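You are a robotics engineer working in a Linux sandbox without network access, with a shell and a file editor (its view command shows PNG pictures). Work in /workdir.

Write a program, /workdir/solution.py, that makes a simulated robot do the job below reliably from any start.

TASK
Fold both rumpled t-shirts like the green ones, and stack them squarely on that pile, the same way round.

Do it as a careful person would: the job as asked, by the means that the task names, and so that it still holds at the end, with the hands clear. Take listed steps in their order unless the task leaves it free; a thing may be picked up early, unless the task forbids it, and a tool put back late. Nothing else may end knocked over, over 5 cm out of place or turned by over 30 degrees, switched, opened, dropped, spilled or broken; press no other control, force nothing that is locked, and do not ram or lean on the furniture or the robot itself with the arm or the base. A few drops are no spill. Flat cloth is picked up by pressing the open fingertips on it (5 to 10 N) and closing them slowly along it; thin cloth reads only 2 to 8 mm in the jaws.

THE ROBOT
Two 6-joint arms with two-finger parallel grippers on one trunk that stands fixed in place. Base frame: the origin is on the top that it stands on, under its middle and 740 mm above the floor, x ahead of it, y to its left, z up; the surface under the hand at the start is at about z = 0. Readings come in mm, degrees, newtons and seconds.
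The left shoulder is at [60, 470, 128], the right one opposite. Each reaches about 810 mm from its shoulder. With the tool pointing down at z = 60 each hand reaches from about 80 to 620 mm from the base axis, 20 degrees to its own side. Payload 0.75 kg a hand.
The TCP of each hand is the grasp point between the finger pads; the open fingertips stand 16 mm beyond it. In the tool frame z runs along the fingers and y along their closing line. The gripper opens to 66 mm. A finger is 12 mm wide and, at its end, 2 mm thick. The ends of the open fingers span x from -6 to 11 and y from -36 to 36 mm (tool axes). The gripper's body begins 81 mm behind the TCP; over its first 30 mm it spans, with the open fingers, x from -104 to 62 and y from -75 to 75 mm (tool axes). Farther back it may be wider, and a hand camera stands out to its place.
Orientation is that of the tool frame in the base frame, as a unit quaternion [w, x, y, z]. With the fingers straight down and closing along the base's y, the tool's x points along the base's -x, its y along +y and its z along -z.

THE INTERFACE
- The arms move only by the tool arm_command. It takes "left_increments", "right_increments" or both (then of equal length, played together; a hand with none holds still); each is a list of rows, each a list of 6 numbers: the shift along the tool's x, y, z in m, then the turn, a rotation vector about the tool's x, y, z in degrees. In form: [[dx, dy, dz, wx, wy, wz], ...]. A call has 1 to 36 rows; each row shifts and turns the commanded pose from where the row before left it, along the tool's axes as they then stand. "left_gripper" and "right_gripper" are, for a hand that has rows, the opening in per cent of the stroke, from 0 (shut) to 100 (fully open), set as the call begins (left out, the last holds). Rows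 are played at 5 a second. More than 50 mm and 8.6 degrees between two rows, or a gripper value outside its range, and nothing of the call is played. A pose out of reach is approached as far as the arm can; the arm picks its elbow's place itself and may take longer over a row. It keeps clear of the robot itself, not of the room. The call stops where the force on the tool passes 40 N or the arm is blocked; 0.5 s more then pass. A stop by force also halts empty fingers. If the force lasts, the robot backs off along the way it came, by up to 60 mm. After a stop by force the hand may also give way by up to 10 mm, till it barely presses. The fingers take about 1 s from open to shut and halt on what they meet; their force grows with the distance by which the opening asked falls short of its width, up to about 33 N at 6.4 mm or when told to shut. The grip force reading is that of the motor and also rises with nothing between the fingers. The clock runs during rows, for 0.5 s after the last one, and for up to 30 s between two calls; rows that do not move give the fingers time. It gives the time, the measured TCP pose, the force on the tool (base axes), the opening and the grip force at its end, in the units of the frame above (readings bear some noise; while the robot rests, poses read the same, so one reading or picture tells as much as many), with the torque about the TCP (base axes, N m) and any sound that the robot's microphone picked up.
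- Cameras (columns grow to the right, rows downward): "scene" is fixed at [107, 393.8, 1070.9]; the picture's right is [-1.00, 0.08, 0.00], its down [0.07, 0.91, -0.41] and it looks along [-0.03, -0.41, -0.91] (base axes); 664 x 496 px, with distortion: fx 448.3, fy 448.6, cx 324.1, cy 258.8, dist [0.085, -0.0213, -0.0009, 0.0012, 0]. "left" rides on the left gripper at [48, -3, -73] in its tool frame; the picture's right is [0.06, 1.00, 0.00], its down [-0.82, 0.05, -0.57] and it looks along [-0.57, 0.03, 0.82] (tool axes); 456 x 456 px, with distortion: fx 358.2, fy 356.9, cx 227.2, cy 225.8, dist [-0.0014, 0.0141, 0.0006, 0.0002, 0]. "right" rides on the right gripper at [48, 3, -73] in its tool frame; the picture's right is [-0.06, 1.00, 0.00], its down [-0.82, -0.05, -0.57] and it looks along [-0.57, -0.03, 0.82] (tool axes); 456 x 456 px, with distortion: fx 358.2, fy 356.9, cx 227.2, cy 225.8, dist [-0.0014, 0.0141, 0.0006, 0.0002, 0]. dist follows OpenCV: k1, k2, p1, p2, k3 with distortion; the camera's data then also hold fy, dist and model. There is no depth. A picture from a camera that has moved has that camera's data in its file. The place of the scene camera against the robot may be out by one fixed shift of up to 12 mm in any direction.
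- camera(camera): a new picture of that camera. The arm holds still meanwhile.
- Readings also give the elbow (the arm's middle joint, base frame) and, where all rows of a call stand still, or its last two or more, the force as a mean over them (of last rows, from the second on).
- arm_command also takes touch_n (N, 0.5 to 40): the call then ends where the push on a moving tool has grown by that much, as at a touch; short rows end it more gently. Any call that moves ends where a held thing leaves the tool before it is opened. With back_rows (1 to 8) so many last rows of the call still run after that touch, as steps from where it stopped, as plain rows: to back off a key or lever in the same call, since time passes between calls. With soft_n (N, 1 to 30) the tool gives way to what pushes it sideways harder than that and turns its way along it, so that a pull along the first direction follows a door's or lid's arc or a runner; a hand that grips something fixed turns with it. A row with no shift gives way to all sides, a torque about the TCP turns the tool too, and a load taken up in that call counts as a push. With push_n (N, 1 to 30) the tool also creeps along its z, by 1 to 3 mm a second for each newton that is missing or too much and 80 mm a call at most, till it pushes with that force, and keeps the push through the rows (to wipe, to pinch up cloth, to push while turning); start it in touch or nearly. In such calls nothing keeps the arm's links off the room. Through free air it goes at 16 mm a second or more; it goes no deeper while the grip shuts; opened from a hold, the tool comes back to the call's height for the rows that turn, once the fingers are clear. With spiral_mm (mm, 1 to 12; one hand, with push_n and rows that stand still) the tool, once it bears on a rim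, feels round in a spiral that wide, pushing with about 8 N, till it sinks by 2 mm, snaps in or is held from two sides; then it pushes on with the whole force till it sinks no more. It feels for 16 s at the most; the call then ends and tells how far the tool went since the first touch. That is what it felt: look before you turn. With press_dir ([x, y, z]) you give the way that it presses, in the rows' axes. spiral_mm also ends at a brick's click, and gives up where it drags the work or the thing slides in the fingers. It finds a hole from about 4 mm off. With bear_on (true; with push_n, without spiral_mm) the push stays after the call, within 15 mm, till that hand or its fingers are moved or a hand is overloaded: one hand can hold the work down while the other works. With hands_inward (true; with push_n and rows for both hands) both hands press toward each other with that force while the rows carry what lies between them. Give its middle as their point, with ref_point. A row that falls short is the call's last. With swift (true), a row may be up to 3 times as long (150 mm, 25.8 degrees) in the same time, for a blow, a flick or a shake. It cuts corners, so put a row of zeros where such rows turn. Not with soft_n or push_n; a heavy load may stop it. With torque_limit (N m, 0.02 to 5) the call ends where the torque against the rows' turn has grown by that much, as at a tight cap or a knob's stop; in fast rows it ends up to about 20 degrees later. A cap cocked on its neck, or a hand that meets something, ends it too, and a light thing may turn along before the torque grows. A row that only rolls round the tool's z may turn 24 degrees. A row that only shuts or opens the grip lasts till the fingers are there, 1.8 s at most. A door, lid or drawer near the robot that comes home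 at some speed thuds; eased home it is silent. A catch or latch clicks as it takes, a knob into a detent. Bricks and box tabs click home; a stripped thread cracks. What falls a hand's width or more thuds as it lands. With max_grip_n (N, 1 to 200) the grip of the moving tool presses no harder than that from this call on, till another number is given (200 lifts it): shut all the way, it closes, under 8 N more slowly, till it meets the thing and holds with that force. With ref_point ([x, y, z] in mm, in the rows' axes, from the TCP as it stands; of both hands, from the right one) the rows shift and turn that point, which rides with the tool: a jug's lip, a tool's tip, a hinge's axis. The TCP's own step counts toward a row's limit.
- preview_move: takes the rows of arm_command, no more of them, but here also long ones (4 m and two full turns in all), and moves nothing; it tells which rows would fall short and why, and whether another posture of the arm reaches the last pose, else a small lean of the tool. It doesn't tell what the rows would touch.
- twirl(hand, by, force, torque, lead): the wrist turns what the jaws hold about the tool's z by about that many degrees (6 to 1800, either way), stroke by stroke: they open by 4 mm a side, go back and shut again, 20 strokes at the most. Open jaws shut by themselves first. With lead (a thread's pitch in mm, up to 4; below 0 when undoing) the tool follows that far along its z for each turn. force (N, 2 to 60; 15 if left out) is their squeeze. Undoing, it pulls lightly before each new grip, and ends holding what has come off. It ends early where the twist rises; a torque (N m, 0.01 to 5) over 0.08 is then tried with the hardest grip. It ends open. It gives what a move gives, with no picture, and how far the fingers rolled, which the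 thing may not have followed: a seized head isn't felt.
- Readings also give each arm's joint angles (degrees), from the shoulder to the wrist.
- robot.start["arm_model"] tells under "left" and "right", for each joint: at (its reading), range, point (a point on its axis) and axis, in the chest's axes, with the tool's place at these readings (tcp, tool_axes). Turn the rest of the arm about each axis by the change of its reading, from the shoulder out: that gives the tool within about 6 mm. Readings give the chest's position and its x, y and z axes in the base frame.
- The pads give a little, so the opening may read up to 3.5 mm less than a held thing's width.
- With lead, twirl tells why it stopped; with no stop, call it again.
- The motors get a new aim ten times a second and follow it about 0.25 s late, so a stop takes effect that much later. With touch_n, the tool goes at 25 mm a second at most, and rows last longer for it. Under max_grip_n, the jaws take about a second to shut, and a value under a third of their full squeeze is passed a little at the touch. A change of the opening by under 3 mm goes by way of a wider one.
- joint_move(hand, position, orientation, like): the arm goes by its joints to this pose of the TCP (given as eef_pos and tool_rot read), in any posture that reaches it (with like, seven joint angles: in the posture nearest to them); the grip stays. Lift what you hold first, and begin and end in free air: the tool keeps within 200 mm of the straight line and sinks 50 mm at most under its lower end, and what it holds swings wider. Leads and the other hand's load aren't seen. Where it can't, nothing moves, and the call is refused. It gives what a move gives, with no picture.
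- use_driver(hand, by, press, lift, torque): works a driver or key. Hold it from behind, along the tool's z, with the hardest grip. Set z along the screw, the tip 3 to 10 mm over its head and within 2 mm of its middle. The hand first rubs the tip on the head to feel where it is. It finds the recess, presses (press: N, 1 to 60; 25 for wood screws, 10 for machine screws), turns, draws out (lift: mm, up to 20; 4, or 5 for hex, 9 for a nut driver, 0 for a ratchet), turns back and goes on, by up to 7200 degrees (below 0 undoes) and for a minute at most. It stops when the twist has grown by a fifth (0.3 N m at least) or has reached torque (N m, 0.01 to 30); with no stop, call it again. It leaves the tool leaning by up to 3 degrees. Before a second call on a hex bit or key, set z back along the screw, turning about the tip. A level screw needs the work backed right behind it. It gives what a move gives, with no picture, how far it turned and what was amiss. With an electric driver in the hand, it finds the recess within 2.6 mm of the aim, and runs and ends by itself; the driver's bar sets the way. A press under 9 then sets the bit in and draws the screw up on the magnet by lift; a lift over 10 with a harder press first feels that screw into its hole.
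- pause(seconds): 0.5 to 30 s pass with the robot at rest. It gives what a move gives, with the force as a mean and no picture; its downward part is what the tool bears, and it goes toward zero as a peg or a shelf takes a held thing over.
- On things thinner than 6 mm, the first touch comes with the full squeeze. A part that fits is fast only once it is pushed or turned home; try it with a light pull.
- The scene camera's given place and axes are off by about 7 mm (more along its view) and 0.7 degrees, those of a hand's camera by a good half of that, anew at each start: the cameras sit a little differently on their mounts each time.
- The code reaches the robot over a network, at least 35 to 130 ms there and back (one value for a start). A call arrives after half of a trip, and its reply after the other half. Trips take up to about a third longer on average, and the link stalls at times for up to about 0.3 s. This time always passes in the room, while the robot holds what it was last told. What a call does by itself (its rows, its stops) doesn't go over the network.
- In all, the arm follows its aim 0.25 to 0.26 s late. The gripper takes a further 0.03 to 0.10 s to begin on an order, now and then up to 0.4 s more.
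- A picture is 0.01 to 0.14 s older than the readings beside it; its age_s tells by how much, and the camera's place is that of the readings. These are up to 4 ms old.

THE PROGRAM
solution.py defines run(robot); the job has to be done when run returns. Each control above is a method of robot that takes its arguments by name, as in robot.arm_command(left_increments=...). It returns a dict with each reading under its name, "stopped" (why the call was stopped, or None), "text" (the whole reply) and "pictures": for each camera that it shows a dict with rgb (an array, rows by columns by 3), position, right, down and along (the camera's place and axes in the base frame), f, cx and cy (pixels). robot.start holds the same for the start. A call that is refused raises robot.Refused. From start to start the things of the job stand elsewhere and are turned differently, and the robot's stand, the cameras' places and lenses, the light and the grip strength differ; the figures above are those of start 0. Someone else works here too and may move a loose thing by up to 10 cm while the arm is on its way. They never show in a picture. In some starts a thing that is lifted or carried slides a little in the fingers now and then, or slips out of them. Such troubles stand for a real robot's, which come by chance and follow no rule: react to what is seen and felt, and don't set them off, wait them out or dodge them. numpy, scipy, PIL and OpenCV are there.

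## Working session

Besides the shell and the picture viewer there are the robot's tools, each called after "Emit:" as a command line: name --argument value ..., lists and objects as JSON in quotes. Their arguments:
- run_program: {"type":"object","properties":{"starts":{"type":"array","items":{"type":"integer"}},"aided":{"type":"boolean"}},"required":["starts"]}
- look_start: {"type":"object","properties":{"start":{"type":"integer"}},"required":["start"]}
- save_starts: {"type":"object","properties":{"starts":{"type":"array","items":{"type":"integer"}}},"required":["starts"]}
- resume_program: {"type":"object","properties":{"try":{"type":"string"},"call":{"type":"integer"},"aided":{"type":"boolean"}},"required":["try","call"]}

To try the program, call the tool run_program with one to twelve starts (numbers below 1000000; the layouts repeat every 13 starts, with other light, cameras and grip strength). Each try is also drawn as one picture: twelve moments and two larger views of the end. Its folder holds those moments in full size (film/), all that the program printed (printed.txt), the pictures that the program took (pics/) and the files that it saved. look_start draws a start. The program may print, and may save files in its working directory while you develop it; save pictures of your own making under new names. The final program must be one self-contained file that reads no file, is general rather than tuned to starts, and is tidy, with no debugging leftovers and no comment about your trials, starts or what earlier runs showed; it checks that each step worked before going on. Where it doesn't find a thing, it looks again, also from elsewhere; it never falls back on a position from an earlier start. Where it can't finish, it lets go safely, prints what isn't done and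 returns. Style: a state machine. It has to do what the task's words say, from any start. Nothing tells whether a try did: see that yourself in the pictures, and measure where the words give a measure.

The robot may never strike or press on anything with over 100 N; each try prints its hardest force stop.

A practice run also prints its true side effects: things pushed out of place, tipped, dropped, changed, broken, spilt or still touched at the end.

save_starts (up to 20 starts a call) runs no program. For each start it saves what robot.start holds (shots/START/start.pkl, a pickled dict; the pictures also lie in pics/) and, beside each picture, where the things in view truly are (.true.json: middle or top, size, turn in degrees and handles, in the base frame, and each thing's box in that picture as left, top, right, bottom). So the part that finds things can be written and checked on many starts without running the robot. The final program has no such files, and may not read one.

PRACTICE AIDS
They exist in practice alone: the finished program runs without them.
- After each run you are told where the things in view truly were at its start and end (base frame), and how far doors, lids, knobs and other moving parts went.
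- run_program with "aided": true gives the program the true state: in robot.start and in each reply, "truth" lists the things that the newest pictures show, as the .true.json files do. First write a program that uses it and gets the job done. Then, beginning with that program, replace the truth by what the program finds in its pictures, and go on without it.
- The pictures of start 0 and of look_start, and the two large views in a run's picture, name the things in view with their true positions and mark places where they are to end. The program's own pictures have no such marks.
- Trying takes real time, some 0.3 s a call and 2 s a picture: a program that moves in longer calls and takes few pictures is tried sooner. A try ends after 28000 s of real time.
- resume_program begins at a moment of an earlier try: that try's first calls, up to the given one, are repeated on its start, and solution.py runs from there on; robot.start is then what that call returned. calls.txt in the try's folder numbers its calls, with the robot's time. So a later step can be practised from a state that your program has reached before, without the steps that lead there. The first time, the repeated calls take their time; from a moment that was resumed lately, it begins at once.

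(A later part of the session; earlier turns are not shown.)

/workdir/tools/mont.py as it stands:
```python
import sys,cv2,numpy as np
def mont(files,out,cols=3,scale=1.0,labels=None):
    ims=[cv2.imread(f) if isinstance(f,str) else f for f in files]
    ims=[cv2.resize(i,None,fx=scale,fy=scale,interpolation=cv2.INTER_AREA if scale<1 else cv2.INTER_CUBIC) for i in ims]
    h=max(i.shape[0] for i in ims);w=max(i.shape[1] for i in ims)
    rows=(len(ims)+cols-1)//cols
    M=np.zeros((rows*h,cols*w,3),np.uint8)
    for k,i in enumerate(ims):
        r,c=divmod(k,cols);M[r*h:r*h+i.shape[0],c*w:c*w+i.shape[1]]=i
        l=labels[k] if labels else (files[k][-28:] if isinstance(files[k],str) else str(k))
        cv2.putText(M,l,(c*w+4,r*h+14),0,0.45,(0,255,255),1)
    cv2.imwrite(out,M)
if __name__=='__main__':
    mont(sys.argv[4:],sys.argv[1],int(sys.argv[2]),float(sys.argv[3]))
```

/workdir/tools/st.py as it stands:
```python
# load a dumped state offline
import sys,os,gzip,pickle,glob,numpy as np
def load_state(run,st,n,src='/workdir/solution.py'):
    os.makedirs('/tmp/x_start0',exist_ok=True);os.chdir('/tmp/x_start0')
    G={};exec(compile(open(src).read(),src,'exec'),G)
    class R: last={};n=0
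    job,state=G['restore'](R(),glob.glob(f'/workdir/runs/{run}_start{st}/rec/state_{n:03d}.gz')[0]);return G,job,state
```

```bash
cd /workdir; sed -n 1,400p src/f_job.py
```

```text
# ---------------------------------------------------------------- the job
# The shirts are laid out and folded on the free table between the trunk, the pile and the table's front edge.

MIDDLE = -58.0
NEAR_LIMIT, FAR_LIMIT, BEYOND_EDGE = 116.0, 460.0, 545.0
WORK_AREA = np.array([[60, 190], [500, 190], [500, -330], [60, -330]], float)
HANGING_PLACE, STRIP_PLACE = np.array([290.0, -70.0]), np.array([228.0, -115.0])
BOARD_X, BOARD_HEADING, STRIP_HEADING = 222.0, 85.0, 15.0
MOST_LAYS, MOST_SETBACKS, MOST_REFOLDS = 24, 16, 2


class Shirt:
    def __init__(self, colour, cloth):
        self.colour = colour
        self.last_seen = MAP_XY[cloth][::97]
        self.frame = self.lower_edges = self.flaw = None
        self.folded = False
        self.sides_folded = self.lays = self.opened = self.spreads = self.refolds = self.pulls = 0

    def gets_refolded(self):
        self.refolds += 1
        return self.refolds <= MOST_REFOLDS


class Job:
    """The state machine: each state does one step and returns the next state."""

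    def __init__(self, robot):
        self.robot = robot
        self.hands = Hands(robot)
        self.arms, self.eyes = self.hands.arms, self.hands.eyes
        self.waiting, self.stacked, self.faults = [], [], []
        self.shirt = self.sight = self.pile = self.pile_seen = self.pile_sight = None
        self.setbacks = []

    # -------- looking

    def look(self, shirt, z=4.0):
        self.sight = self.hands.look(shirt.colour, shirt.last_seen, z)
        shirt.last_seen = MAP_XY[self.sight.cloth][::97]
        return self.sight

    def view_pile(self, colour, z):
        """A view from above of the pile, whose top has this colour."""
        hand = self.pile.hand if self.pile else self.arms.nearest_hand(self.pile_seen)
        for _ in range(3):
            view = self.hands.view_from(hand, self.arms.tipped(hand, self.pile_seen - [45.0, 0.0], 300.0, 0.0, (-15.0, 0.0)))
            cloth = view.sight(colour, z).main_part().cloth
            centre = MAP_XY[cloth].mean(axis=0) if area(cloth) > 2000 else self.pile_seen
            if not 18 < norm(centre - self.pile_seen) < 140:
                break
            self.pile_seen = centre
        return view

    def survey(self):
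        self.waiting = []
        for view in itertools.chain(self.hands.scene_views(evenly(WORK_AREA, 60.0)), self.hands.hand_views()):
            for colour in find_colours(view):
                if all(abs(wrap(heading(colour) - heading(s.colour))) > 25 for s in self.waiting):
                    self.waiting.append(Shirt(colour, view.sight(colour, 20.0).main_part().cloth))
            green = view.sight(GREEN, 30.0).main_part().cloth
            if area(green) > 2000:
                self.pile_seen = MAP_XY[green].mean(axis=0)
            if len(self.waiting) >= 2 and self.pile_seen is not None:
                self.waiting = sorted(self.waiting[:2], key=lambda s: s.last_seen[:, 0].mean())
                return self.measure_pile
        raise Missed("the two shirts and the pile are not all to be seen")

    def measure_pile(self):
        """Sees the pile from above, feels its height, and places it exactly by a close look at its print."""
        arms, hand = self.arms, self.arms.nearest_hand(self.pile_seen)
        scene, above = self.eyes.view("scene"), self.view_pile(GREEN, 35.0)
        self.hands.travel({hand: [pose(self.pile_seen, 80.0, 0.0)]})
        for _ in range(8):
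            top = arms.tips(hand)[2]
            self.hands.press({hand: arms.aim[hand]}, PINCH_PUSH, wait=5)
            if top - arms.tips(hand)[2] < 4:
                break
        top = arms.tips(hand)[2]
        chest = near = above.print_centre(GREEN, top)
        for _ in range(2):
            if near is not None:
                arms.move({hand: [arms.at_height(hand, top + 50), pose(near - [25.0, 0.0], top + 50, 0.0)]})
                near = self.eyes.view(hand).print_centre(GREEN, top)
        if near is None:
            raise Missed("the print on the pile is not to be seen")
        on_map = scene.print_centre(GREEN, top)
        if on_map is not None and norm(near - on_map) < 45:
            self.eyes.learn(hand, near, near - on_map, 4.0)
        cloth = above.sight(GREEN, top - 12).main_part().cloth
        block = min((Block(cloth, angle) for angle in (0, 90, 180, 270)), key=lambda b: b.frame.local(chest)[0])
        self.pile = arms.obstacle = Pile(hand, block, near - chest, top)
        log('pile', self.pile.corners().mean(axis=0), block.frame.angle, block.size, 'top', top, 'off', near - chest, 'near', near, 'map', on_map, block.frame.local(chest))
        return self.next_shirt

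    def pile_on_map(self):
        return np.array([self.eyes.for_map(self.pile.hand, corner) for corner in self.pile.corners()])

    def next_shirt(self):
        if not self.waiting or len(self.stacked) >= LIMIT:
            return self.finish
        self.shirt = self.waiting.pop(0)
        return self.make_room

    def make_room(self):
        """Draws a shirt that waits its turn out of the work area."""
        for shirt in self.waiting:
            sight = self.look(shirt, 15.0)
            intruding = MAP_XY[sight.cloth & filled([WORK_AREA])]
            if len(intruding) * CELL ** 2 > 600 and shirt.pulls < 3:
                centre = MAP_XY[sight.cloth].mean(axis=0)
                hand = self.arms.nearest_hand(centre)
                self.hands.pinch({hand: Grip(centre, 0.0, 55.0)}, sight, shirt.colour, care=0.0, thickness=25.0, hover=80.0)
                goal = np.array([360.0, np.clip(centre[1] + SIDE[hand] * (np.ptp(intruding[:, 1]) + 40), -510, 510)])
                way = [pose(goal, z, self.arms.aim[hand][3]) for z in (55.0, 35.0)]
                self.hands.carry({hand: [self.arms.at_height(hand, 55.0), *way]})
                self.hands.let_go({hand: np.zeros(2)}, gap=55.0)
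                shirt.last_seen = shirt.last_seen + goal - centre
                shirt.pulls += 1
                return self.make_room
        return self.assess

    # -------- spreading a shirt out

    def assess(self):
        """Sees how open the shirt lies, and picks the step that brings it nearer to lying flat and face down."""
        shirt, sight = self.shirt, self.look(self.shirt)
        if shirt.lays >= MOST_LAYS:
            self.faults.append("a shirt would not lie flat")
            return self.finish
        if area(sight.cloth) < 0.42 * area(filled([PATTERN])) or area(sight.cloth & filled([self.pile_on_map()])) > 3000:
            return self.unfurl
        shirt.frame, overlap = fit_open(sight)
        local = shirt.frame.local(MAP_XY[sight.cloth])
        collar = min(reach(local, 0, side * NECK[1]) - reach(local, 0, side * SHOULDER[1]) for side in (1, -1))
        widths = [reach(local, 1, along) - reach(local, 1, along, -1) for along in (30, 120, 200)]
        lengths = [reach(local, 0, side * NECK[1]) - reach(local, 0, side * SHOULDER[1], -1) for side in (1, -1)]
        sleeves = [np.max(side * local[:, 1]) - HEM[1] for side in (1, -1)]
        log('open?', overlap, shirt.frame.origin, shirt.frame.angle, 'print', area(sight.printed), 'collar', collar, 'widths', np.array(widths), 'lengths', np.array(lengths), 'sleeves', np.array(sleeves))
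        if overlap < 0.8 or collar < 15:
            return self.open_out
        if sight.face_up or abs(wrap(shirt.frame.angle - BOARD_HEADING)) > 15 or not shirt.spreads:
            return self.spread
        if min(widths) < 2 * HEM[1] - 28 or min(lengths) < NECK[0] - 36 or min(sleeves) < 22 - 8 * shirt.spreads:
            return self.open_out
        shirt.sides_folded = shirt.spreads = 0
        return self.fold_side

    def fresh(self, xy):
        """Whether a grip at this place has failed less than twice since the shirt was last laid down."""
        return sum(norm(xy - tried) < 35 for tried in self.hands.tried) < 2

    def take_by_tip(self):
        arms, hands = self.arms, self.hands
        options = []
        for tip, inward, share in corners_of(self.sight) + [(deepest(self.sight.cloth), towards(0), 1.0)]:
            hand = arms.nearest_hand(tip)
            grip = {hand: Grip(tip + 12 * inward, heading(inward) + 90, 44.0)}
            cramped = sum(max(0, by) for by in (240 - arms.radius(hand, tip), abs(tip[1]) - 530, 170 - norm(tip), 4 * (tip[0] - FAR_LIMIT)))
            options.append((share + hands.postures(grip, 0.2)[1] / 10000 + cramped / 200 - self.fresh(tip), hand, grip))
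        _, hand, grip = min(options, key=lambda o: o[0])
        hands.pinch(grip, self.sight, self.shirt.colour, care=0.2, thickness=6.0, hover=55.0)
        return hand

    def take_off_pile(self):
        """Pinches the topmost shirt lightly, so as to leave the one beneath; after each miss, a little harder."""
        hands, hand, level = self.hands, self.pile.hand, self.pile.pressed_top
        sight = self.look(self.shirt, level + 20)
        grip = {hand: Grip(deepest(sight.cloth & filled([self.pile_on_map()])), 0.0, 40.0)}
        hands.pinch(grip, sight, self.shirt.colour, care=0.0, level=level, thickness=20.0, hover=80.0, push=min(4.0 + len(hands.tried), 7))
        hands.carry({hand: self.arms.at_height(hand, level + 380)})
        return hand

    def unfurl(self):
        """Hangs the shirt from a tip, takes what hung lowest with the other hand, and lays it out between both."""
        arms, hands, colour = self.arms, self.hands, self.shirt.colour
        self.shirt.opened = self.shirt.spreads = 0
        on_pile = area(self.sight.cloth & filled([self.pile_on_map()])) > 0.4 * area(self.sight.cloth)
        hand = self.take_off_pile() if on_pile else self.take_by_tip()
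        for turn in range(3):
            other = OTHER[hand]
            self.trail(hand)
            sight = self.eyes.view("scene").sight(colour, 4.0).main_part()
            holder = self.eyes.for_map(hand, arms.tips(hand))
            tips = [c for c in corners_of(sight) if SIDE[hand] * (holder[1] - c[0][1]) > 100]
            if not tips:
                raise Setback("the shirt's far tip is not to be seen")
            tip, inward, _ = max(tips, key=lambda c: norm(c[0] - holder))
            hands.pinch({other: Grip(tip + 14 * inward, heading(inward) + 90, 44.0)}, sight, colour, care=0.2)
            span = norm(arms.tips("left") - arms.tips("right"))
            log('span', span)
            if span > 385 - 60 * turn or turn == 2:
                break
            hands.let_go({hand: np.zeros(2)}, gap=55.0)
            hand = other
        turn = 90 - heading(arms.tips("left") - arms.tips("right"))
        self.lay({h: arms.aim[h][3] + turn for h in HANDS}, span - 10, 300.0, 175.0, MIDDLE + 25, {h: np.zeros(2) for h in HANDS})
        return self.check_pile if on_pile and self.stacked else self.assess

    def trail(self, hand):
        """Lifts the shirt clear of the table and draws it out along it, so that its lowest tip lies farthest off."""
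        arms, other = self.arms, OTHER[hand]
        high, low = {"left": ((300, -160), (145, 220)), "right": ((200, 100), (335, -285))}[hand]
        twist = arms.aim[hand][3] - arms.bearing(hand, arms.aim[hand])
        away = self.hands.rest(other, evenly(WORK_AREA, 60.0))
        way = [arms.at_height(hand, max(260.0, arms.aim[hand][2])), pose(high, 500.0, arms.bearing(hand, high) + twist, 70.0)]
        self.hands.carry({hand: way, other: [away, away]}, [hand], swing=True, speed=330, swift=True, wait=1)
        self.hands.carry({hand: pose(low, 120.0, arms.bearing(hand, low) + twist)}, wait=2)

    def laid_down(self, where):
        self.shirt.last_seen = evenly(where, 50.0)
        self.shirt.lays += 1
        self.shirt.folded = False
        self.hands.tried.clear()

    def lay(self, yaws, span, height, end, middle, wipes):
        """Stretches the shirt between the hands and draws it back over the table's edge, till they are at x = end."""
        arms, hands = self.arms, self.hands

        def abreast(x, y, z, width, lean=20.0):
            poses = {}
            for h in HANDS:
                xy = self.eyes.for_arm(h, self.eyes.on_map((x, y)) + (0, SIDE[h] * width / 2))
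                poses[h] = pose(xy, z, np.clip(yaws[h], arms.bearing(h, xy) - 160, arms.bearing(h, xy) + 160), lean)
            return poses

        def through(*stations):
            return {h: [station[h] for station in stations] for h in HANDS}

        centre = (arms.aim["left"][:2] + arms.aim["right"][:2]) / 2
        hands.carry(through({h: arms.at_height(h, max(110.0, arms.aim[h][2])) for h in HANDS},
                            abreast(max(centre[0], 300.0), MIDDLE - 20, height, span - 25)))
        hands.carry({h: arms.shifted(h, (0, SIDE[h] * 35)) for h in HANDS}, touch_n=7, speed=25)
        width = norm(self.eyes.for_map("left", arms.tips("left")) - self.eyes.for_map("right", arms.tips("right"))) - 4
        log('stretched', span, width)
        middle = min(middle, self.pile.corners()[:, 1].min() - 45 - width / 2)
        hands.carry(through(abreast(BEYOND_EDGE, MIDDLE, height - 50, width), abreast(BEYOND_EDGE - 10, MIDDLE, 110.0, width),
                            abreast(end + 60, middle, 35.0, width, 12.0), abreast(end, middle, 12.0, width, 12.0)))
        hands.let_go(wipes)
        self.laid_down(WORK_AREA)

    def best_hold(self, points, face_up):
        """For two points of the edge, each with the direction into the cloth: the grips and the points by hand, or None.

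        Which hand takes which point decides whether the shirt is turned over; face_up tells how it should come to lie.
        """
        choices = []
        for pair in (points, points[::-1]):
            grips = {h: Grip(xy + 16 * inward, heading(inward) + 90) for h, (xy, inward) in zip(HANDS, pair)}
            line = pair[0][0] - pair[1][0]
            cost = self.hands.postures(grips, 0.7)[1] + 0.5 * wrap(heading(line) - 90) ** 2
            turns_over = (self.shirt.last_seen.mean(axis=0) - pair[0][0]) @ across(line) > 0
            if cost < 8500:
                choices.append((cost + 3000 * ((self.sight.face_up != turns_over) != face_up), grips, pair))
        return min(choices, key=lambda c: c[0])[1:] if choices else None

    def hold_and_lay(self, grips, pair, inward_heading, span, height, end):
        self.hands.pinch(grips, self.sight, self.shirt.colour, care=0.7)
        line = self.arms.tips("left")[:2] - self.arms.tips("right")[:2]
        yaws = {}
        for h, (_, inward) in zip(HANDS, pair):
            relative = wrap(heading(inward) - heading(-SIDE[h] * line))
            wanted = -SIDE[h] * 90 + np.sign(relative) * (90 - inward_heading)
            yaws[h] = self.arms.aim[h][3] + wrap(wanted - heading(inward))
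        self.lay(yaws, span, height, end, MIDDLE, {h: -22 * towards(-SIDE[h] * inward_heading) for h in HANDS})

    def open_out(self):
        """Lays a doubled shirt out again, by its hem if both corners show, or else by what brings them to light."""
        lie = find_lies(self.sight)[0]
        corners = [c for c in corners_of(self.sight) if self.fresh(c[0])]
        self.shirt.opened += 1

        def showing(point):
            near = [c for c in corners if norm(c[0] - lie.place(point)) < 50]
            return min(near, key=lambda c: norm(c[0] - lie.place(point)) + 150 * c[2])[:2] if near else None

        hems, cuffs = [showing(p) for p in both_sides(HEM)], [showing(p) for p in both_sides(CUFF_TOP)]
        log('lie', lie.score, 'hems', [h and h[0].tolist() for h in hems], [h and h[0].tolist() for h in cuffs])
        holds = [(hems, 45, 2 * HEM[1] - 45, 410.0, NEAR_LIMIT), (cuffs, 70, 2 * CUFF_TOP[1] - 70, 340.0, 150.0),
                 ([hems[0], cuffs[0]], 45, 270.0, 400.0, 130.0), ([hems[1], cuffs[1]], 45, 270.0, 400.0, 130.0)]
        for points, *how in holds if lie.score > 0.65 and self.shirt.opened <= 4 else ():
            if all(points) and norm(points[0][0] - points[1][0]) > 110:
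                hold = self.best_hold(points, face_up=points is not hems)
                if hold:
                    self.hold_and_lay(*hold, *how)
                    return self.assess
        return self.unfurl

    def spread(self):
        """Takes the open shirt by its shoulders and drapes it, face down, along the table beside the pile."""
        arms, hands, frame = self.arms, self.hands, self.shirt.frame
        local = frame.local(MAP_XY[self.sight.cloth])
        face = -1 if self.sight.face_up else 1
        hold = np.clip(min(side * reach(local, 1, SHOULDER[0] - 24, side) for side in (1, -1)) - 14, 118, 130)
        drop = np.interp(hold, (NECK[1], SHOULDER[1], CUFF_TOP[1]), (NECK[0], SHOULDER[0], CUFF_TOP[0])) - 27
        collar = min(self.pile_on_map()[:, 1].min() - 20, WORK_AREA[:, 1].max() + 20)
        board = Frame((self.eyes.on_map((BOARD_X, 0.0))[0], collar - NECK[0]), BOARD_HEADING)

        def stations(yaws, width, *rows):
            ways = {h: [] for h in HANDS}
            for (centre, z, angle), h in itertools.product(rows, HANDS):
                xy = self.eyes.for_arm(h, centre + SIDE[h] * width / 2 * towards(angle))
                # Low down, a hand that reaches over the pile stands upright to keep off it.
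                lean = np.interp(z, (60, 250), (0, 32)) if h == self.pile.hand and xy[0] > centre[0] else 27 + 5 * SIDE[h]
                ways[h].append(pose(xy, hands.floor[h] + z, yaws[h] + angle, lean))
            return ways

        def drape(yaws, angle):
            path = ((40, drop - 70), (drop - 55, 130), (drop - 14, 55), (drop, 10))
            return stations(yaws, 2 * hold - 4, *[(board.place((along, 0)), z, angle) for along, z in path])

        choices = []
        for side in (1, -1):
            asides = {h: side * SIDE[h] * hold for h in HANDS}
            grips = {h: edge_grip(frame.place((reach(local, 0, v), v)), -frame.ahead, 27.0, slant=3.0) for h, v in asides.items()}
            line, new_line = 90 + wrap(frame.angle + side * 90 - 90), board.angle + side * face * 90
            poses, cost = hands.postures(grips, 1.5)
            if poses and abs(line - 90) <= 110:
                yaws = {h: p[3] - line - wrap(p[3] - line, 180.0) for h, p in poses.items()}
                if arms.can_follow(drape(yaws, new_line)):
                    choices.append((cost, grips, yaws, line, new_line))
        if not choices:
            return self.open_out
        _, grips, yaws, line, new_line = min(choices, key=lambda c: c[0])
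        log('spread hold', hold, line, new_line, board.origin)
        hands.pinch(grips, self.sight, self.shirt.colour, care=1.5)
        hands.carry(stations(yaws, 2 * hold - 22, (frame.place((drop - 70, 0)), 130, line),
                             (self.eyes.on_map(HANGING_PLACE), drop + 60, (line + new_line) / 2),
                             (board.place((60, -25)), drop + 50, new_line)))
        hands.trace(stations(yaws, 2 * hold - 4, (board.place((-30, -5)), drop + 25, new_line)), wait=2)
        hands.trace(drape(yaws, new_line), speed=200)
        hands.let_go({h: 32 * board.ahead for h in HANDS})
        self.laid_down(board.place(PATTERN))
        self.shirt.spreads += 1
        return self.assess

    # -------- folding

    def fold_side(self):
        """Takes a cuff and the corner of the hem below it, and turns that side over onto the back."""
        arms, hands, shirt = self.arms, self.hands, self.shirt
        side = (-1, 1)[shirt.sides_folded]
        shirt.frame = frame = side_frame(self.look(shirt), shirt.frame, side)
        log('frame', frame.origin, frame.angle)
        local = frame.local(MAP_XY[self.sight.cloth])
        crease = self.pile.block.size[1] / 2
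        if shirt.sides_folded:
            first_crease = [-reach(local, 1, along, -1) for along in (40, 120, 200, 290)]
            log('other side', np.array(first_crease))
            if max(abs(c - crease) for c in first_crease) > 35:
                raise Setback("the first side did not stay folded")
            crease += np.clip(crease - np.mean(first_crease), -6, 8)
        inward = -side * frame.aside
        grips = {h: edge_grip(frame.place((along, reach(local, 1, along, side))), inward, 30.0, gap=36.0, slant=3.0, follow=1.2)
                 for h, along in zip(HANDS, (CUFF_TOP[0] - 18, 22.0))}
        hands.pinch(grips, self.sight, shirt.colour, care=2.0)
        ways = {}
        for h, grip in grips.items():
            at_cuff = h == "left"
            flap = side * frame.local(grip.held)[1] - crease - (0 if at_cuff else 4)
            height = hands.floor[h] + 15 + 5 * shirt.sides_folded * at_cuff
            end = arms.tipped(h, grip.held + 2 * flap * inward + hands.offset[h], height, arms.aim[h][3], arms.tilt(h) - 25 * inward)
            ways[h] = arc(arms.measured(h), end, (0.1, 0.45, 0.8, 1, 1), (0.62 * flap + 18) * np.array([0.65, 1, 0.7, 0.15, 0]))
        hands.trace(ways, speed=160)
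        hands.let_go({h: 30 * inward for h in HANDS})
        shirt.sides_folded += 1
        return self.fold_side if shirt.sides_folded < 2 else self.swing_strip

    def find_strip(self):
        """The frame of the shirt if it lies as a straight strip, or else None."""
        strip = Block(self.look(self.shirt, 8.0).cloth, self.shirt.frame.angle)
        log('strip', strip.frame.origin, strip.frame.angle, strip.size, strip.sticks_out, strip.full, np.array([[reach(strip.frame.local(MAP_XY[self.sight.cloth]), 1, u, s) for u in (-160, -80, 0, 80, 140)] for s in (1, -1)]))
        sized = np.abs(strip.size - (NAPE[0], self.pile.block.size[1])).max() < 30
        return strip.frame if sized and strip.sticks_out < 30 and strip.full > 0.9 else None

    def swing_strip(self):
        """Slides the strip round under the open fingertips, to where both hands get at its shoulders."""
        arms, hands = self.arms, self.hands
        frame = self.find_strip()
        if frame is None:
            return self.assess
        spots = {h: (SIDE[h] * 135.0, 0.0) for h in HANDS}
        hands.touch_down({h: Grip(frame.place(spots[h]), frame.angle + 90, STROKE) for h in HANDS}, self.sight, self.shirt.colour,
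                         thickness=12.0, hover=45.0, push=3.0)
        place, turn = self.eyes.on_map(STRIP_PLACE), wrap(STRIP_HEADING - frame.angle)
        ways = {h: [] for h in HANDS}
        for share, h in itertools.product((0.1, 0.4, 0.7, 1), HANDS):
            goal = Frame(frame.origin + share * (place - frame.origin), frame.angle + share * turn)
            ways[h].append(arms.shifted(h, goal.place(1.04 * np.array(spots[h])) - frame.place(spots[h])) + [0, 0, 0, share * turn, 0, 0])
        hands.press(ways, 3.0, speed=80)
        arms.move({h: arms.shifted(h, z=70) for h in HANDS})
        self.shirt.frame = Frame(place, STRIP_HEADING)
        return self.fold_in_half

    def fold_in_half(self):
        """Takes the strip by its shoulders, draws it away from the trunk, and turns its upper half over onto the lower."""
        arms, hands = self.arms, self.hands
        frame = self.find_strip()
```

```bash
cd /workdir; sed -n '401,$p' src/f_job.py
```

```text
        if frame is None:
            return self.assess

        def hem_of(points):
            return np.median([reach(points, 0, aside, -1) for aside in (-50, 0, 50)])

        local = frame.local(MAP_XY[self.sight.cloth])
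        hem, neck = hem_of(local), local[:, 0].max()
        sides = np.array([reach(local, 1, hem + 45, SIDE[h]) for h in HANDS])
        grips = {}
        for h in HANDS:
            side = reach(local, 1, neck - 55, SIDE[h])
            corner = frame.place((reach(local, 0, side - SIDE[h] * 14), side - SIDE[h] * 11))
            grips[h] = edge_grip(corner, -frame.ahead, 33.0, gap=42.0, slant=7.0, follow=1.0)
        hands.pinch(grips, self.sight, self.shirt.colour, care=3.0, thickness=8.0, push=5.0, twists=(-130, 130))
        start = {h: arms.measured(h) for h in HANDS}
        hands.carry({h: [arms.shifted(h, along * frame.ahead - 2 * SIDE[h] * frame.aside, up) for along, up in ((25, 35), (125, 115))]
                     for h in HANDS}, speed=150)
        towed = self.eyes.view("scene").sight(self.shirt.colour, 8.0).cloth & morph(self.sight.cloth, cv2.MORPH_DILATE, 40)
        local = frame.local(MAP_XY[towed])
        drawn = hem_of(local) - hem
        log('drawn', drawn)
        drift = np.array([reach(local, 1, hem + drawn + 45, SIDE[h]) for h in HANDS]) - sides
        sides += drift.mean() if np.ptp(drift) < 10 else 0.0
        drawn = np.clip(drawn, 125, 185)
        self.shirt.lower_edges = {h: frame.place((hem + drawn + 45, aside)) for h, aside in zip(HANDS, sides)}
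        overlap = np.clip(2 * self.pile.block.size[0] + 32 - (neck - hem), 17, 23)
        ways = {}
        for h, grip in grips.items():
            along, aside = frame.local(grip.held)
            end = frame.place((drawn + hem - overlap + neck - along, sides.mean() + aside - 2 * SIDE[h])) + hands.offset[h]
            end = arms.tipped(h, end, hands.floor[h] + 20, arms.aim[h][3], arms.tilt(h) + 12 * frame.ahead)
            ways[h] = arc(start[h] + np.r_[drawn * frame.ahead, 0, 0, 0, 0], end, (0.45, 0.78, 0.97, 1), (128, 68, 14, 0))
        log('half', hem, neck, overlap, 'drawn', drawn, sides, {h: frame.local(g.held).round().tolist() for h, g in grips.items()})
        hands.trace(ways, speed=170)
        hands.let_go({h: -40 * frame.ahead for h in HANDS})
        self.shirt.frame, self.shirt.folded = Frame(frame.origin, frame.angle + 180), True
        return self.check_pile

    # -------- stacking

    def flaw(self, packet, sight):
        """What keeps this folded shirt from being like the green ones, or None."""
        printed = packet.frame.local(MAP_XY[ndimage.binary_fill_holes(sight.printed)])
        log('flaw?', np.diff(packet.bounds - self.pile.block.bounds, axis=0), len(printed) > 9 and roundness(printed))
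        if np.abs(np.diff(packet.bounds - self.pile.block.bounds, axis=0)).max() > 23:
            return "is not the size of the green ones"
        if packet.sticks_out > 13 or packet.full < 0.94:
            return "is not folded square"
        if area(sight.printed) < 2000 or abs(printed[:, 1].mean()) > 20:
            return "does not show its front in the middle"
        return "is not smooth" if roundness(printed) < 0.73 else None

    def flaw_on_pile(self, packet, sight):
        green = self.pile.block
        local = green.frame.local(outline(sight.cloth))
        off = np.array([local.min(axis=0), local.max(axis=0)]) - green.bounds
        log('edges', off)
        if np.abs(off).max() > 22 or abs(wrap(packet.frame.angle - green.frame.angle)) > 9:
            return "does not lie squarely on the pile"
        return self.flaw(packet, sight)

    def over_pile(self, hand, xy, height, yaw, tilt):
        """The pose at this place of the next shirt on the pile. At full stretch the far arm cannot tip its hand sideways."""
        pile = self.pile
        p = self.arms.tipped(hand, pile.block.frame.place(xy) + pile.offsets[hand], pile.pressed_top + height, yaw, tilt)
        return p if hand == pile.hand else pose(p, *p[2:5])

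    def check_pile(self):
        """Sees where the pile lies now. If the shirt stacked before has been disturbed, it is done again first."""
        pile = self.pile
        view = self.view_pile(pile.top_colour, pile.top)
        self.pile_sight = sight = view.sight(pile.top_colour, pile.top - 12).main_part()
        spoilt = True
        if area(sight.cloth) > 2000 or not self.stacked:
            block = Block(sight.cloth, pile.block.frame.angle)
            log('pile again', block.frame.origin - pile.layers[-1][1].frame.origin, block.size, pile.is_as_left(block))
            pile.follow(block, view)
            spoilt = self.stacked and not pile.is_as_left(block) and self.flaw_on_pile(block, sight) and self.stacked[-1].gets_refolded()
        if spoilt:
            pile.layers.pop()
            self.waiting = [self.stacked.pop(), self.shirt]
            self.shirt.pulls = 0
            return self.next_shirt
        return self.aim_at_pile if self.shirt.folded else self.assess

    def aim_at_pile(self):
        """Holds each hand over its corner of the pile, to see what its readings are out by where it will let the shirt go."""
        pile = self.pile
        rim = pile.top - 12 if self.stacked else 5.0
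        for hand in (pile.hand, OTHER[pile.hand]):
            corner = (pile.block.size / 2 + (-12, 6)) * (1, -SIDE[hand])
            for _ in range(2):
                p = self.over_pile(hand, corner, 42.0, wrap(pile.block.frame.angle + 180), (0.0, 0.0))
                near = self.hands.view_from(hand, p + [0, 0, 55, 0, 0, 0], p).sight(pile.top_colour, rim)
                offset, agreement = match(near, self.pile_sight, self.arms.tips(hand)[:2], pile.offsets[hand], 35.0)
                log('aim', hand, pile.offsets[hand], offset, agreement, self.arms.measured(hand))
                if agreement > 0.88:
                    change, pile.offsets[hand] = norm(offset - pile.offsets[hand]), offset
                    if change < 25:
                        break
        return self.stack

    def stack(self):
        """Takes the folded shirt by both sides near its open end, and drapes it onto the pile from the far edge."""
        arms, hands, pile = self.arms, self.hands, self.pile
        packet = Block(self.look(self.shirt, 12.0).cloth, self.shirt.frame.angle)
        flaw = self.flaw(packet, self.sight)
        log('packet', packet.frame.origin, packet.frame.angle, packet.size, packet.sticks_out, packet.full, flaw)
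        if flaw and (self.shirt.gets_refolded() or packet.size.max() > 260):
            return self.unfurl
        frame, goal = packet.frame, pile.block.frame
        local = frame.local(MAP_XY[self.sight.cloth])
        along = packet.size[0] / 2 - 55
        grips, bites = {}, {}
        for h in HANDS:
            edge, inward = frame.place((along, reach(local, 1, along, -SIDE[h]))), SIDE[h] * frame.aside
            # The jaws have to get round the lower half too, whose edge may lie hidden under the upper one.
            bites[h] = np.clip(31 + (self.shirt.lower_edges[h] - edge) @ inward, 34, 46)
            grips[h] = edge_grip(edge, inward, bites[h], gap=bites[h] + 12, slant=620 / (bites[h] + 12), follow=0.7)
        log('bites', bites)
        hands.pinch(grips, self.sight, self.shirt.colour, rock=9.0, care=10.0, thickness=12.0, hover=45.0, push=5.0, twists=(-70, 115))
        turn, drop = wrap(goal.angle - frame.angle), along + packet.size[0] / 2
        grasps = {h: (arms.aim[h][3] + turn, turned(arms.tilt(h), turn)) for h in HANDS}

        def stations(*rows):
            return {h: [self.over_pile(h, frame.local(grips[h].held) - (3 + back * drop, 6 * SIDE[h]), 21 + up * drop, *grasps[h])
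                        for back, up in rows] for h in HANDS}

        hands.carry({h: [arms.shifted(h, -0.1 * drop * frame.ahead, 0.5 * drop),
                         arms.shifted(h, -0.6 * drop * frame.ahead, pile.top + drop + 65)] for h in HANDS}, speed=150)
        hands.trace(stations((0.35, 1.35)), speed=170)
        if P.get('peek'): peek(self, 'scene')
        hands.trace(stations((0.75, 1.15)), speed=120, wait=1)
        hands.trace(stations((0.62, 0.7), (0.3, 0.45), (0.05, 0.2), (0, 0.05), (0, 0)), speed=120)
        if P.get('peek'): peek(self, 'scene')
        self.leave_on_pile({h: (3 - bites[h]) * SIDE[h] * goal.aside for h in HANDS})
        return self.check_stack

    def leave_on_pile(self, wipes):
        """Each hand in turn lets go and brushes its edge flat, while the other keeps the shirt from being drawn along."""
        arms, hands, near = self.arms, self.hands, self.pile.hand
        pin = arms.measured(near) + np.r_[-0.3 * wipes[near], -4, 0, 0, 0]
        hands.let_go({near: wipes[near]}, gap=26.0, rise=8.0)
        hands.trace({near: [pin + [0, 0, 28, 0, 0, 0], pin]}, [])
        if P.get('peek'): peek(self, 'scene')
        hands.let_go({OTHER[near]: wipes[OTHER[near]]}, gap=26.0, rise=12.0)
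        arms.move({near: arms.shifted(near, z=75)})
        self.laid_down(self.pile_on_map())

    def check_stack(self):
        pile, shirt = self.pile, self.shirt
        self.hands.park(shirt.last_seen, [OTHER[pile.hand]])
        height = pile.top + pile.SHIRT_HEIGHT
        view = self.view_pile(shirt.colour, height)
        sight = view.sight(shirt.colour, height - 12).main_part()
        block = Block(sight.cloth, pile.block.frame.angle)
        shirt.flaw = self.flaw_on_pile(block, sight) if pile.is_covered(block, view) else "does not cover the pile"
        log('stacked', pile.block.frame.local(block.frame.origin), wrap(block.frame.angle - pile.block.frame.angle), block.size, block.sticks_out, block.full, [[]], shirt.flaw)
        if shirt.flaw and shirt.gets_refolded():
            return self.assess
        pile.layers.append((shirt.colour, block))
        self.stacked.append(shirt)
        return self.next_shirt

    # -------- setbacks and the end

    def after_setback(self, state, why):
        log('SETBACK', repr(why))
        self.setbacks.append((state, why))
        return self.recover if len(self.setbacks) <= MOST_SETBACKS + 2 else None

    def recover(self):
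        """Puts down what the hands hold, and goes back to the step that can mend things."""
        state, why = next(s for s in reversed(self.setbacks) if s[0] != self.recover)
        if P.get('peeks'): peek(self, 'scene')
        self.hands.set_down(HANGING_PLACE)
        if len(self.setbacks) >= MOST_SETBACKS or state == self.finish:
            self.faults.append(str(why))
            return self.finish
        if state in (self.survey, self.measure_pile):
            return self.survey
        if state == self.make_room:
            return state
        checks_first = state in (self.swing_strip, self.fold_in_half, self.check_pile, self.aim_at_pile, self.stack, self.check_stack)
        may_repeat = checks_first or (state == self.fold_side and isinstance(why, Missed))
        return state if may_repeat and [s for s, _ in self.setbacks[-4:]].count(state) < 4 else self.assess

    def finish(self):
        self.hands.park(evenly(self.pile_on_map() if self.pile else WORK_AREA, 30.0))
        if P.get('peeks'): peek(self, 'scene')
        return None

    def report(self):
        if len(self.stacked) < 2:
            print(f"Not done: only {len(self.stacked)} of the 2 shirts folded and stacked.")
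        for fault in self.faults + [f"a stacked shirt {shirt.flaw}" for shirt in self.stacked if shirt.flaw]:
            print(f"Not done: {fault}.")


def run(robot):
    robot = Spy(robot)
    if RESUME:
        job, state = RESUME(robot) if callable(RESUME) else restore(robot, RESUME)
    else:
        job = Job(robot)
        state = job.survey
    while state:
        log('STATE', state.__name__)
        dump(job, state)
        P['peek'] = P.get('peeks', {}).get(state.__name__, 0)
        try:
            state = state()
        except (Setback, robot.Refused) as why:
            state = job.after_setback(state, why)
        if (robot.last['clock'] > MAXCLOCK or state and state.__name__ in P.get('stop', ())) and state and state not in (job.finish, job.recover, job.check_stack):
            state = job.finish
    job.report()
```

```bash
cd /workdir; cat tools/sym.py; cat tools/crease.py; python tools/meas.py 021
```

```text
import sys;sys.path.insert(0,'/workdir/tools')
import os,glob,re,pickle,numpy as np
os.makedirs('/tmp/x_start0',exist_ok=True);os.chdir('/tmp/x_start0')
exec(open('/workdir/solution.py').read().replace('run=guard(run)',''))
def neck_off(local):
    v=np.arange(-72,73,4.);t=np.array([reach(local,0,a) for a in v])
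    def res(d):
        r=t-np.interp(np.abs(v-d),(0,30,NECK[1],SHOULDER[1]),(NAPE[0],NAPE[0]+2,NECK[0],SHOULDER[0]))
        return np.abs(r-np.polyval(np.polyfit(v,r,1),v)).mean()
    d=min(np.arange(-30,31.),key=res);return d,res(d)
rows=[]
for rn in sys.argv[1:]:
  for d in sorted(glob.glob(f'/workdir/runs/{rn}_*')):
    cols=find_colours(View(pickle.load(open(sorted(glob.glob(d+'/rec/*scene.pkl'))[0],'rb'))['pictures']['scene']));cols.sort(key=lambda c:c[0]);k=-1
    fr=[];cur=None
    for l in open(d+'/log.txt'):
        m=re.search(r'#(\d+) pic scene',l)
        if m: n=int(m[1])
        if 'STATE' in l: cur=l.split()[-1]
        if 'STATE next_shirt' in l: k+=1
        m=re.search(r'\] (frame|strip|packet) (\[.*?\]) (\S+)',l)
        if not m: continue
        F=Frame(eval(m[2]),float(m[3]));s=View(pickle.load(open(f'{d}/rec/{n:03d}_scene.pkl','rb'))['pictures']['scene']).sight(cols[k],{'frame':4,'strip':8,'packet':12}[m[1]]).main_part();loc=F.local(MAP_XY[s.cloth])
        if m[1]=='frame': fr.append(neck_off(loc))
        elif m[1]=='strip':
            if cur=='swing_strip': so=neck_off(loc);ed=[[reach(loc,1,u,sg) for u in (-165,-80,0,130)] for sg in (1,-1)]
        else:
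            ed=np.array(ed);row=[fr[-2][0],fr[-1][0],so[0],ed[0,3]-so[0],so[0]-ed[1,3],*(ed[0]-ed[1]),F.local(MAP_XY[s.printed]).mean(0)[1],np.ptp(loc[:,1])];rows.append(row)
            print(d[-2:],n,np.round(row).astype(int),np.round([fr[-2][1],fr[-1][1],so[1]],1))
print('d1 d2 strip near far | widths hem..shoulder | print, width');print(np.median(rows,0).round(1));print(np.std(rows,0).round(1));print(np.corrcoef(np.array(rows).T)[[2,-2]].round(2))
exec(open('/workdir/tools/sym.py').read().split('rows=[]')[0])
rows=[];U=(25,110,200,320)
for rn in sys.argv[1:]:
  for d in sorted(glob.glob(f'/workdir/runs/{rn}_*')):
    cols=find_colours(View(pickle.load(open(sorted(glob.glob(d+'/rec/*scene.pkl'))[0],'rb'))['pictures']['scene']));cols.sort(key=lambda c:c[0]);k=-1
    fr=[];cur=None
    for l in open(d+'/log.txt'):
        m=re.search(r'#(\d+) pic scene',l)
        if m: n=int(m[1])
        if 'STATE' in l: cur=l.split()[-1]
        if 'STATE next_shirt' in l: k+=1
        m=re.search(r'\] pile \[.*?\] \S+ \[\S+ (\S+)\]',l)
        if m: c=float(m[1])/2-(rn=='020')
        if 'other side' in l: c2=c+np.clip(c-np.mean(eval(l.split('side')[1])),-6,8)
        m=re.search(r'\] (frame|strip) (\[.*?\]) (\S+)',l)
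        if not m: continue
        F=Frame(eval(m[2]),float(m[3]));s=View(pickle.load(open(f'{d}/rec/{n:03d}_scene.pkl','rb'))['pictures']['scene']).sight(cols[k],4).main_part();pts=MAP_XY[s.cloth]
        if m[1]=='frame': fr.append((F,pts))
        elif cur=='swing_strip':
            (F1,p1),(F2,p2)=fr[-2:]
            R=lambda F,p,sg,U=U:np.array([sg*reach(F.local(p),1,u,sg) for u in U])
            row=[R(F1,p1,-1,U[:3]),R(F1,p1,1,U[:3]),R(F1,p2,1,U[:3])-R(F1,p1,1,U[:3]),R(F1,p2,-1)-c,R(F2,p2,1,U[:3]),[c2-c],R(F2,pts,1)-c2,R(F2,pts,-1)-R(F2,p2,-1),[F2.angle-F1.angle]]
            rows.append(row);print(d[-2:],n,*[np.round(r).astype(int) for r in row])
print('far seam | near seam | near moved | crease1 err | seam2 | comp | crease2 err | crease1 moved | dangle')
for f in (np.median,np.std): print(*[f([r[i] for r in rows],0).round(1) for i in range(9)])
72 269 b block [181. 194.] ptp [202. 206.] lo [-124. -103.] hi [89. 99.] fill 0.83 ang 7 out 10 print 4012 [-8. 13.] | true [379, 297, 57] top 83 neck [291, 265, 42] hemx 292 266 open 0.29 does not lie squarely 
73 234 b block [178. 170.] ptp [187. 176.] lo [-91. -82.] hi [93. 91.] fill 0.91 ang -0 out 5 print 3252 [-20.  -9.] | true [356, 291, 57] top 91 neck [286, 291, 46] hemx 269 269 open 0.24 is not smooth
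75 272 b block [180. 185.] ptp [189. 191.] lo [-100.  -86.] hi [ 87. 106.] fill 0.90 ang -4 out 6 print 4100 [-24.   4.] | true [363, 289, 56] top 85 neck [288, 291, 47] hemx 269 270 open 0.27 None
76 231 b block [174. 184.] ptp [191. 192.] lo [-90. -83.] hi [ 99. 108.] fill 0.87 ang -1 out 6 print 4068 [-14.   2.] | true [356, 287, 56] top 82 neck [271, 283, 49] hemx 271 272 open 0.26 None
77 327 b block [177. 181.] ptp [191. 189.] lo [-89. -96.] hi [101.  91.] fill 0.88 ang 3 out 8 print 4000 [-25.  14.] | true [357, 301, 55] top 78 neck [278, 282, 53] hemx 262 256 open 0.27 None
78 251 b block [182. 193.] ptp [191. 208.] lo [-96. -97.] hi [ 99. 114.] fill 0.87 ang -5 out 11 print 4336 [-30.  16.] | true [363, 275, 56] top 83 neck [289, 265, 47] hemx 256 298 open 0.29 does not lie squarely 
80 223 b block [174. 175.] ptp [190. 186.] lo [-97. -88.] hi [91. 97.] fill 0.87 ang -1 out 7 print 4376 [-27.  -5.] | true [362, 291, 56] top 85 neck [286, 304, 46] hemx 274 266 open 0.26 None
81 224 b block [176. 178.] ptp [189. 184.] lo [-91. -85.] hi [ 93. 107.] fill 0.89 ang -5 out 4 print 3832 [-13.   8.] | true [356, 283, 55] top 84 neck [271, 279, 47] hemx 261 282 open 0.26 None
82 250 b block [181. 183.] ptp [188. 188.] lo [-94. -91.] hi [ 94. 100.] fill 0.93 ang 3 out 3 print 4468 [-29.   0.] | true [364, 290, 55] top 79 neck [282, 275, 48] hemx 269 264 open 0.27 None
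83 266 b block [175. 171.] ptp [190. 178.] lo [-90. -86.] hi [97. 93.] fill 0.87 ang 2 out 4 print 3800 [-12.  12.] | true [357, 297, 56] top 80 neck [273, 283, 48] hemx 269 263 open 0.25 None
```

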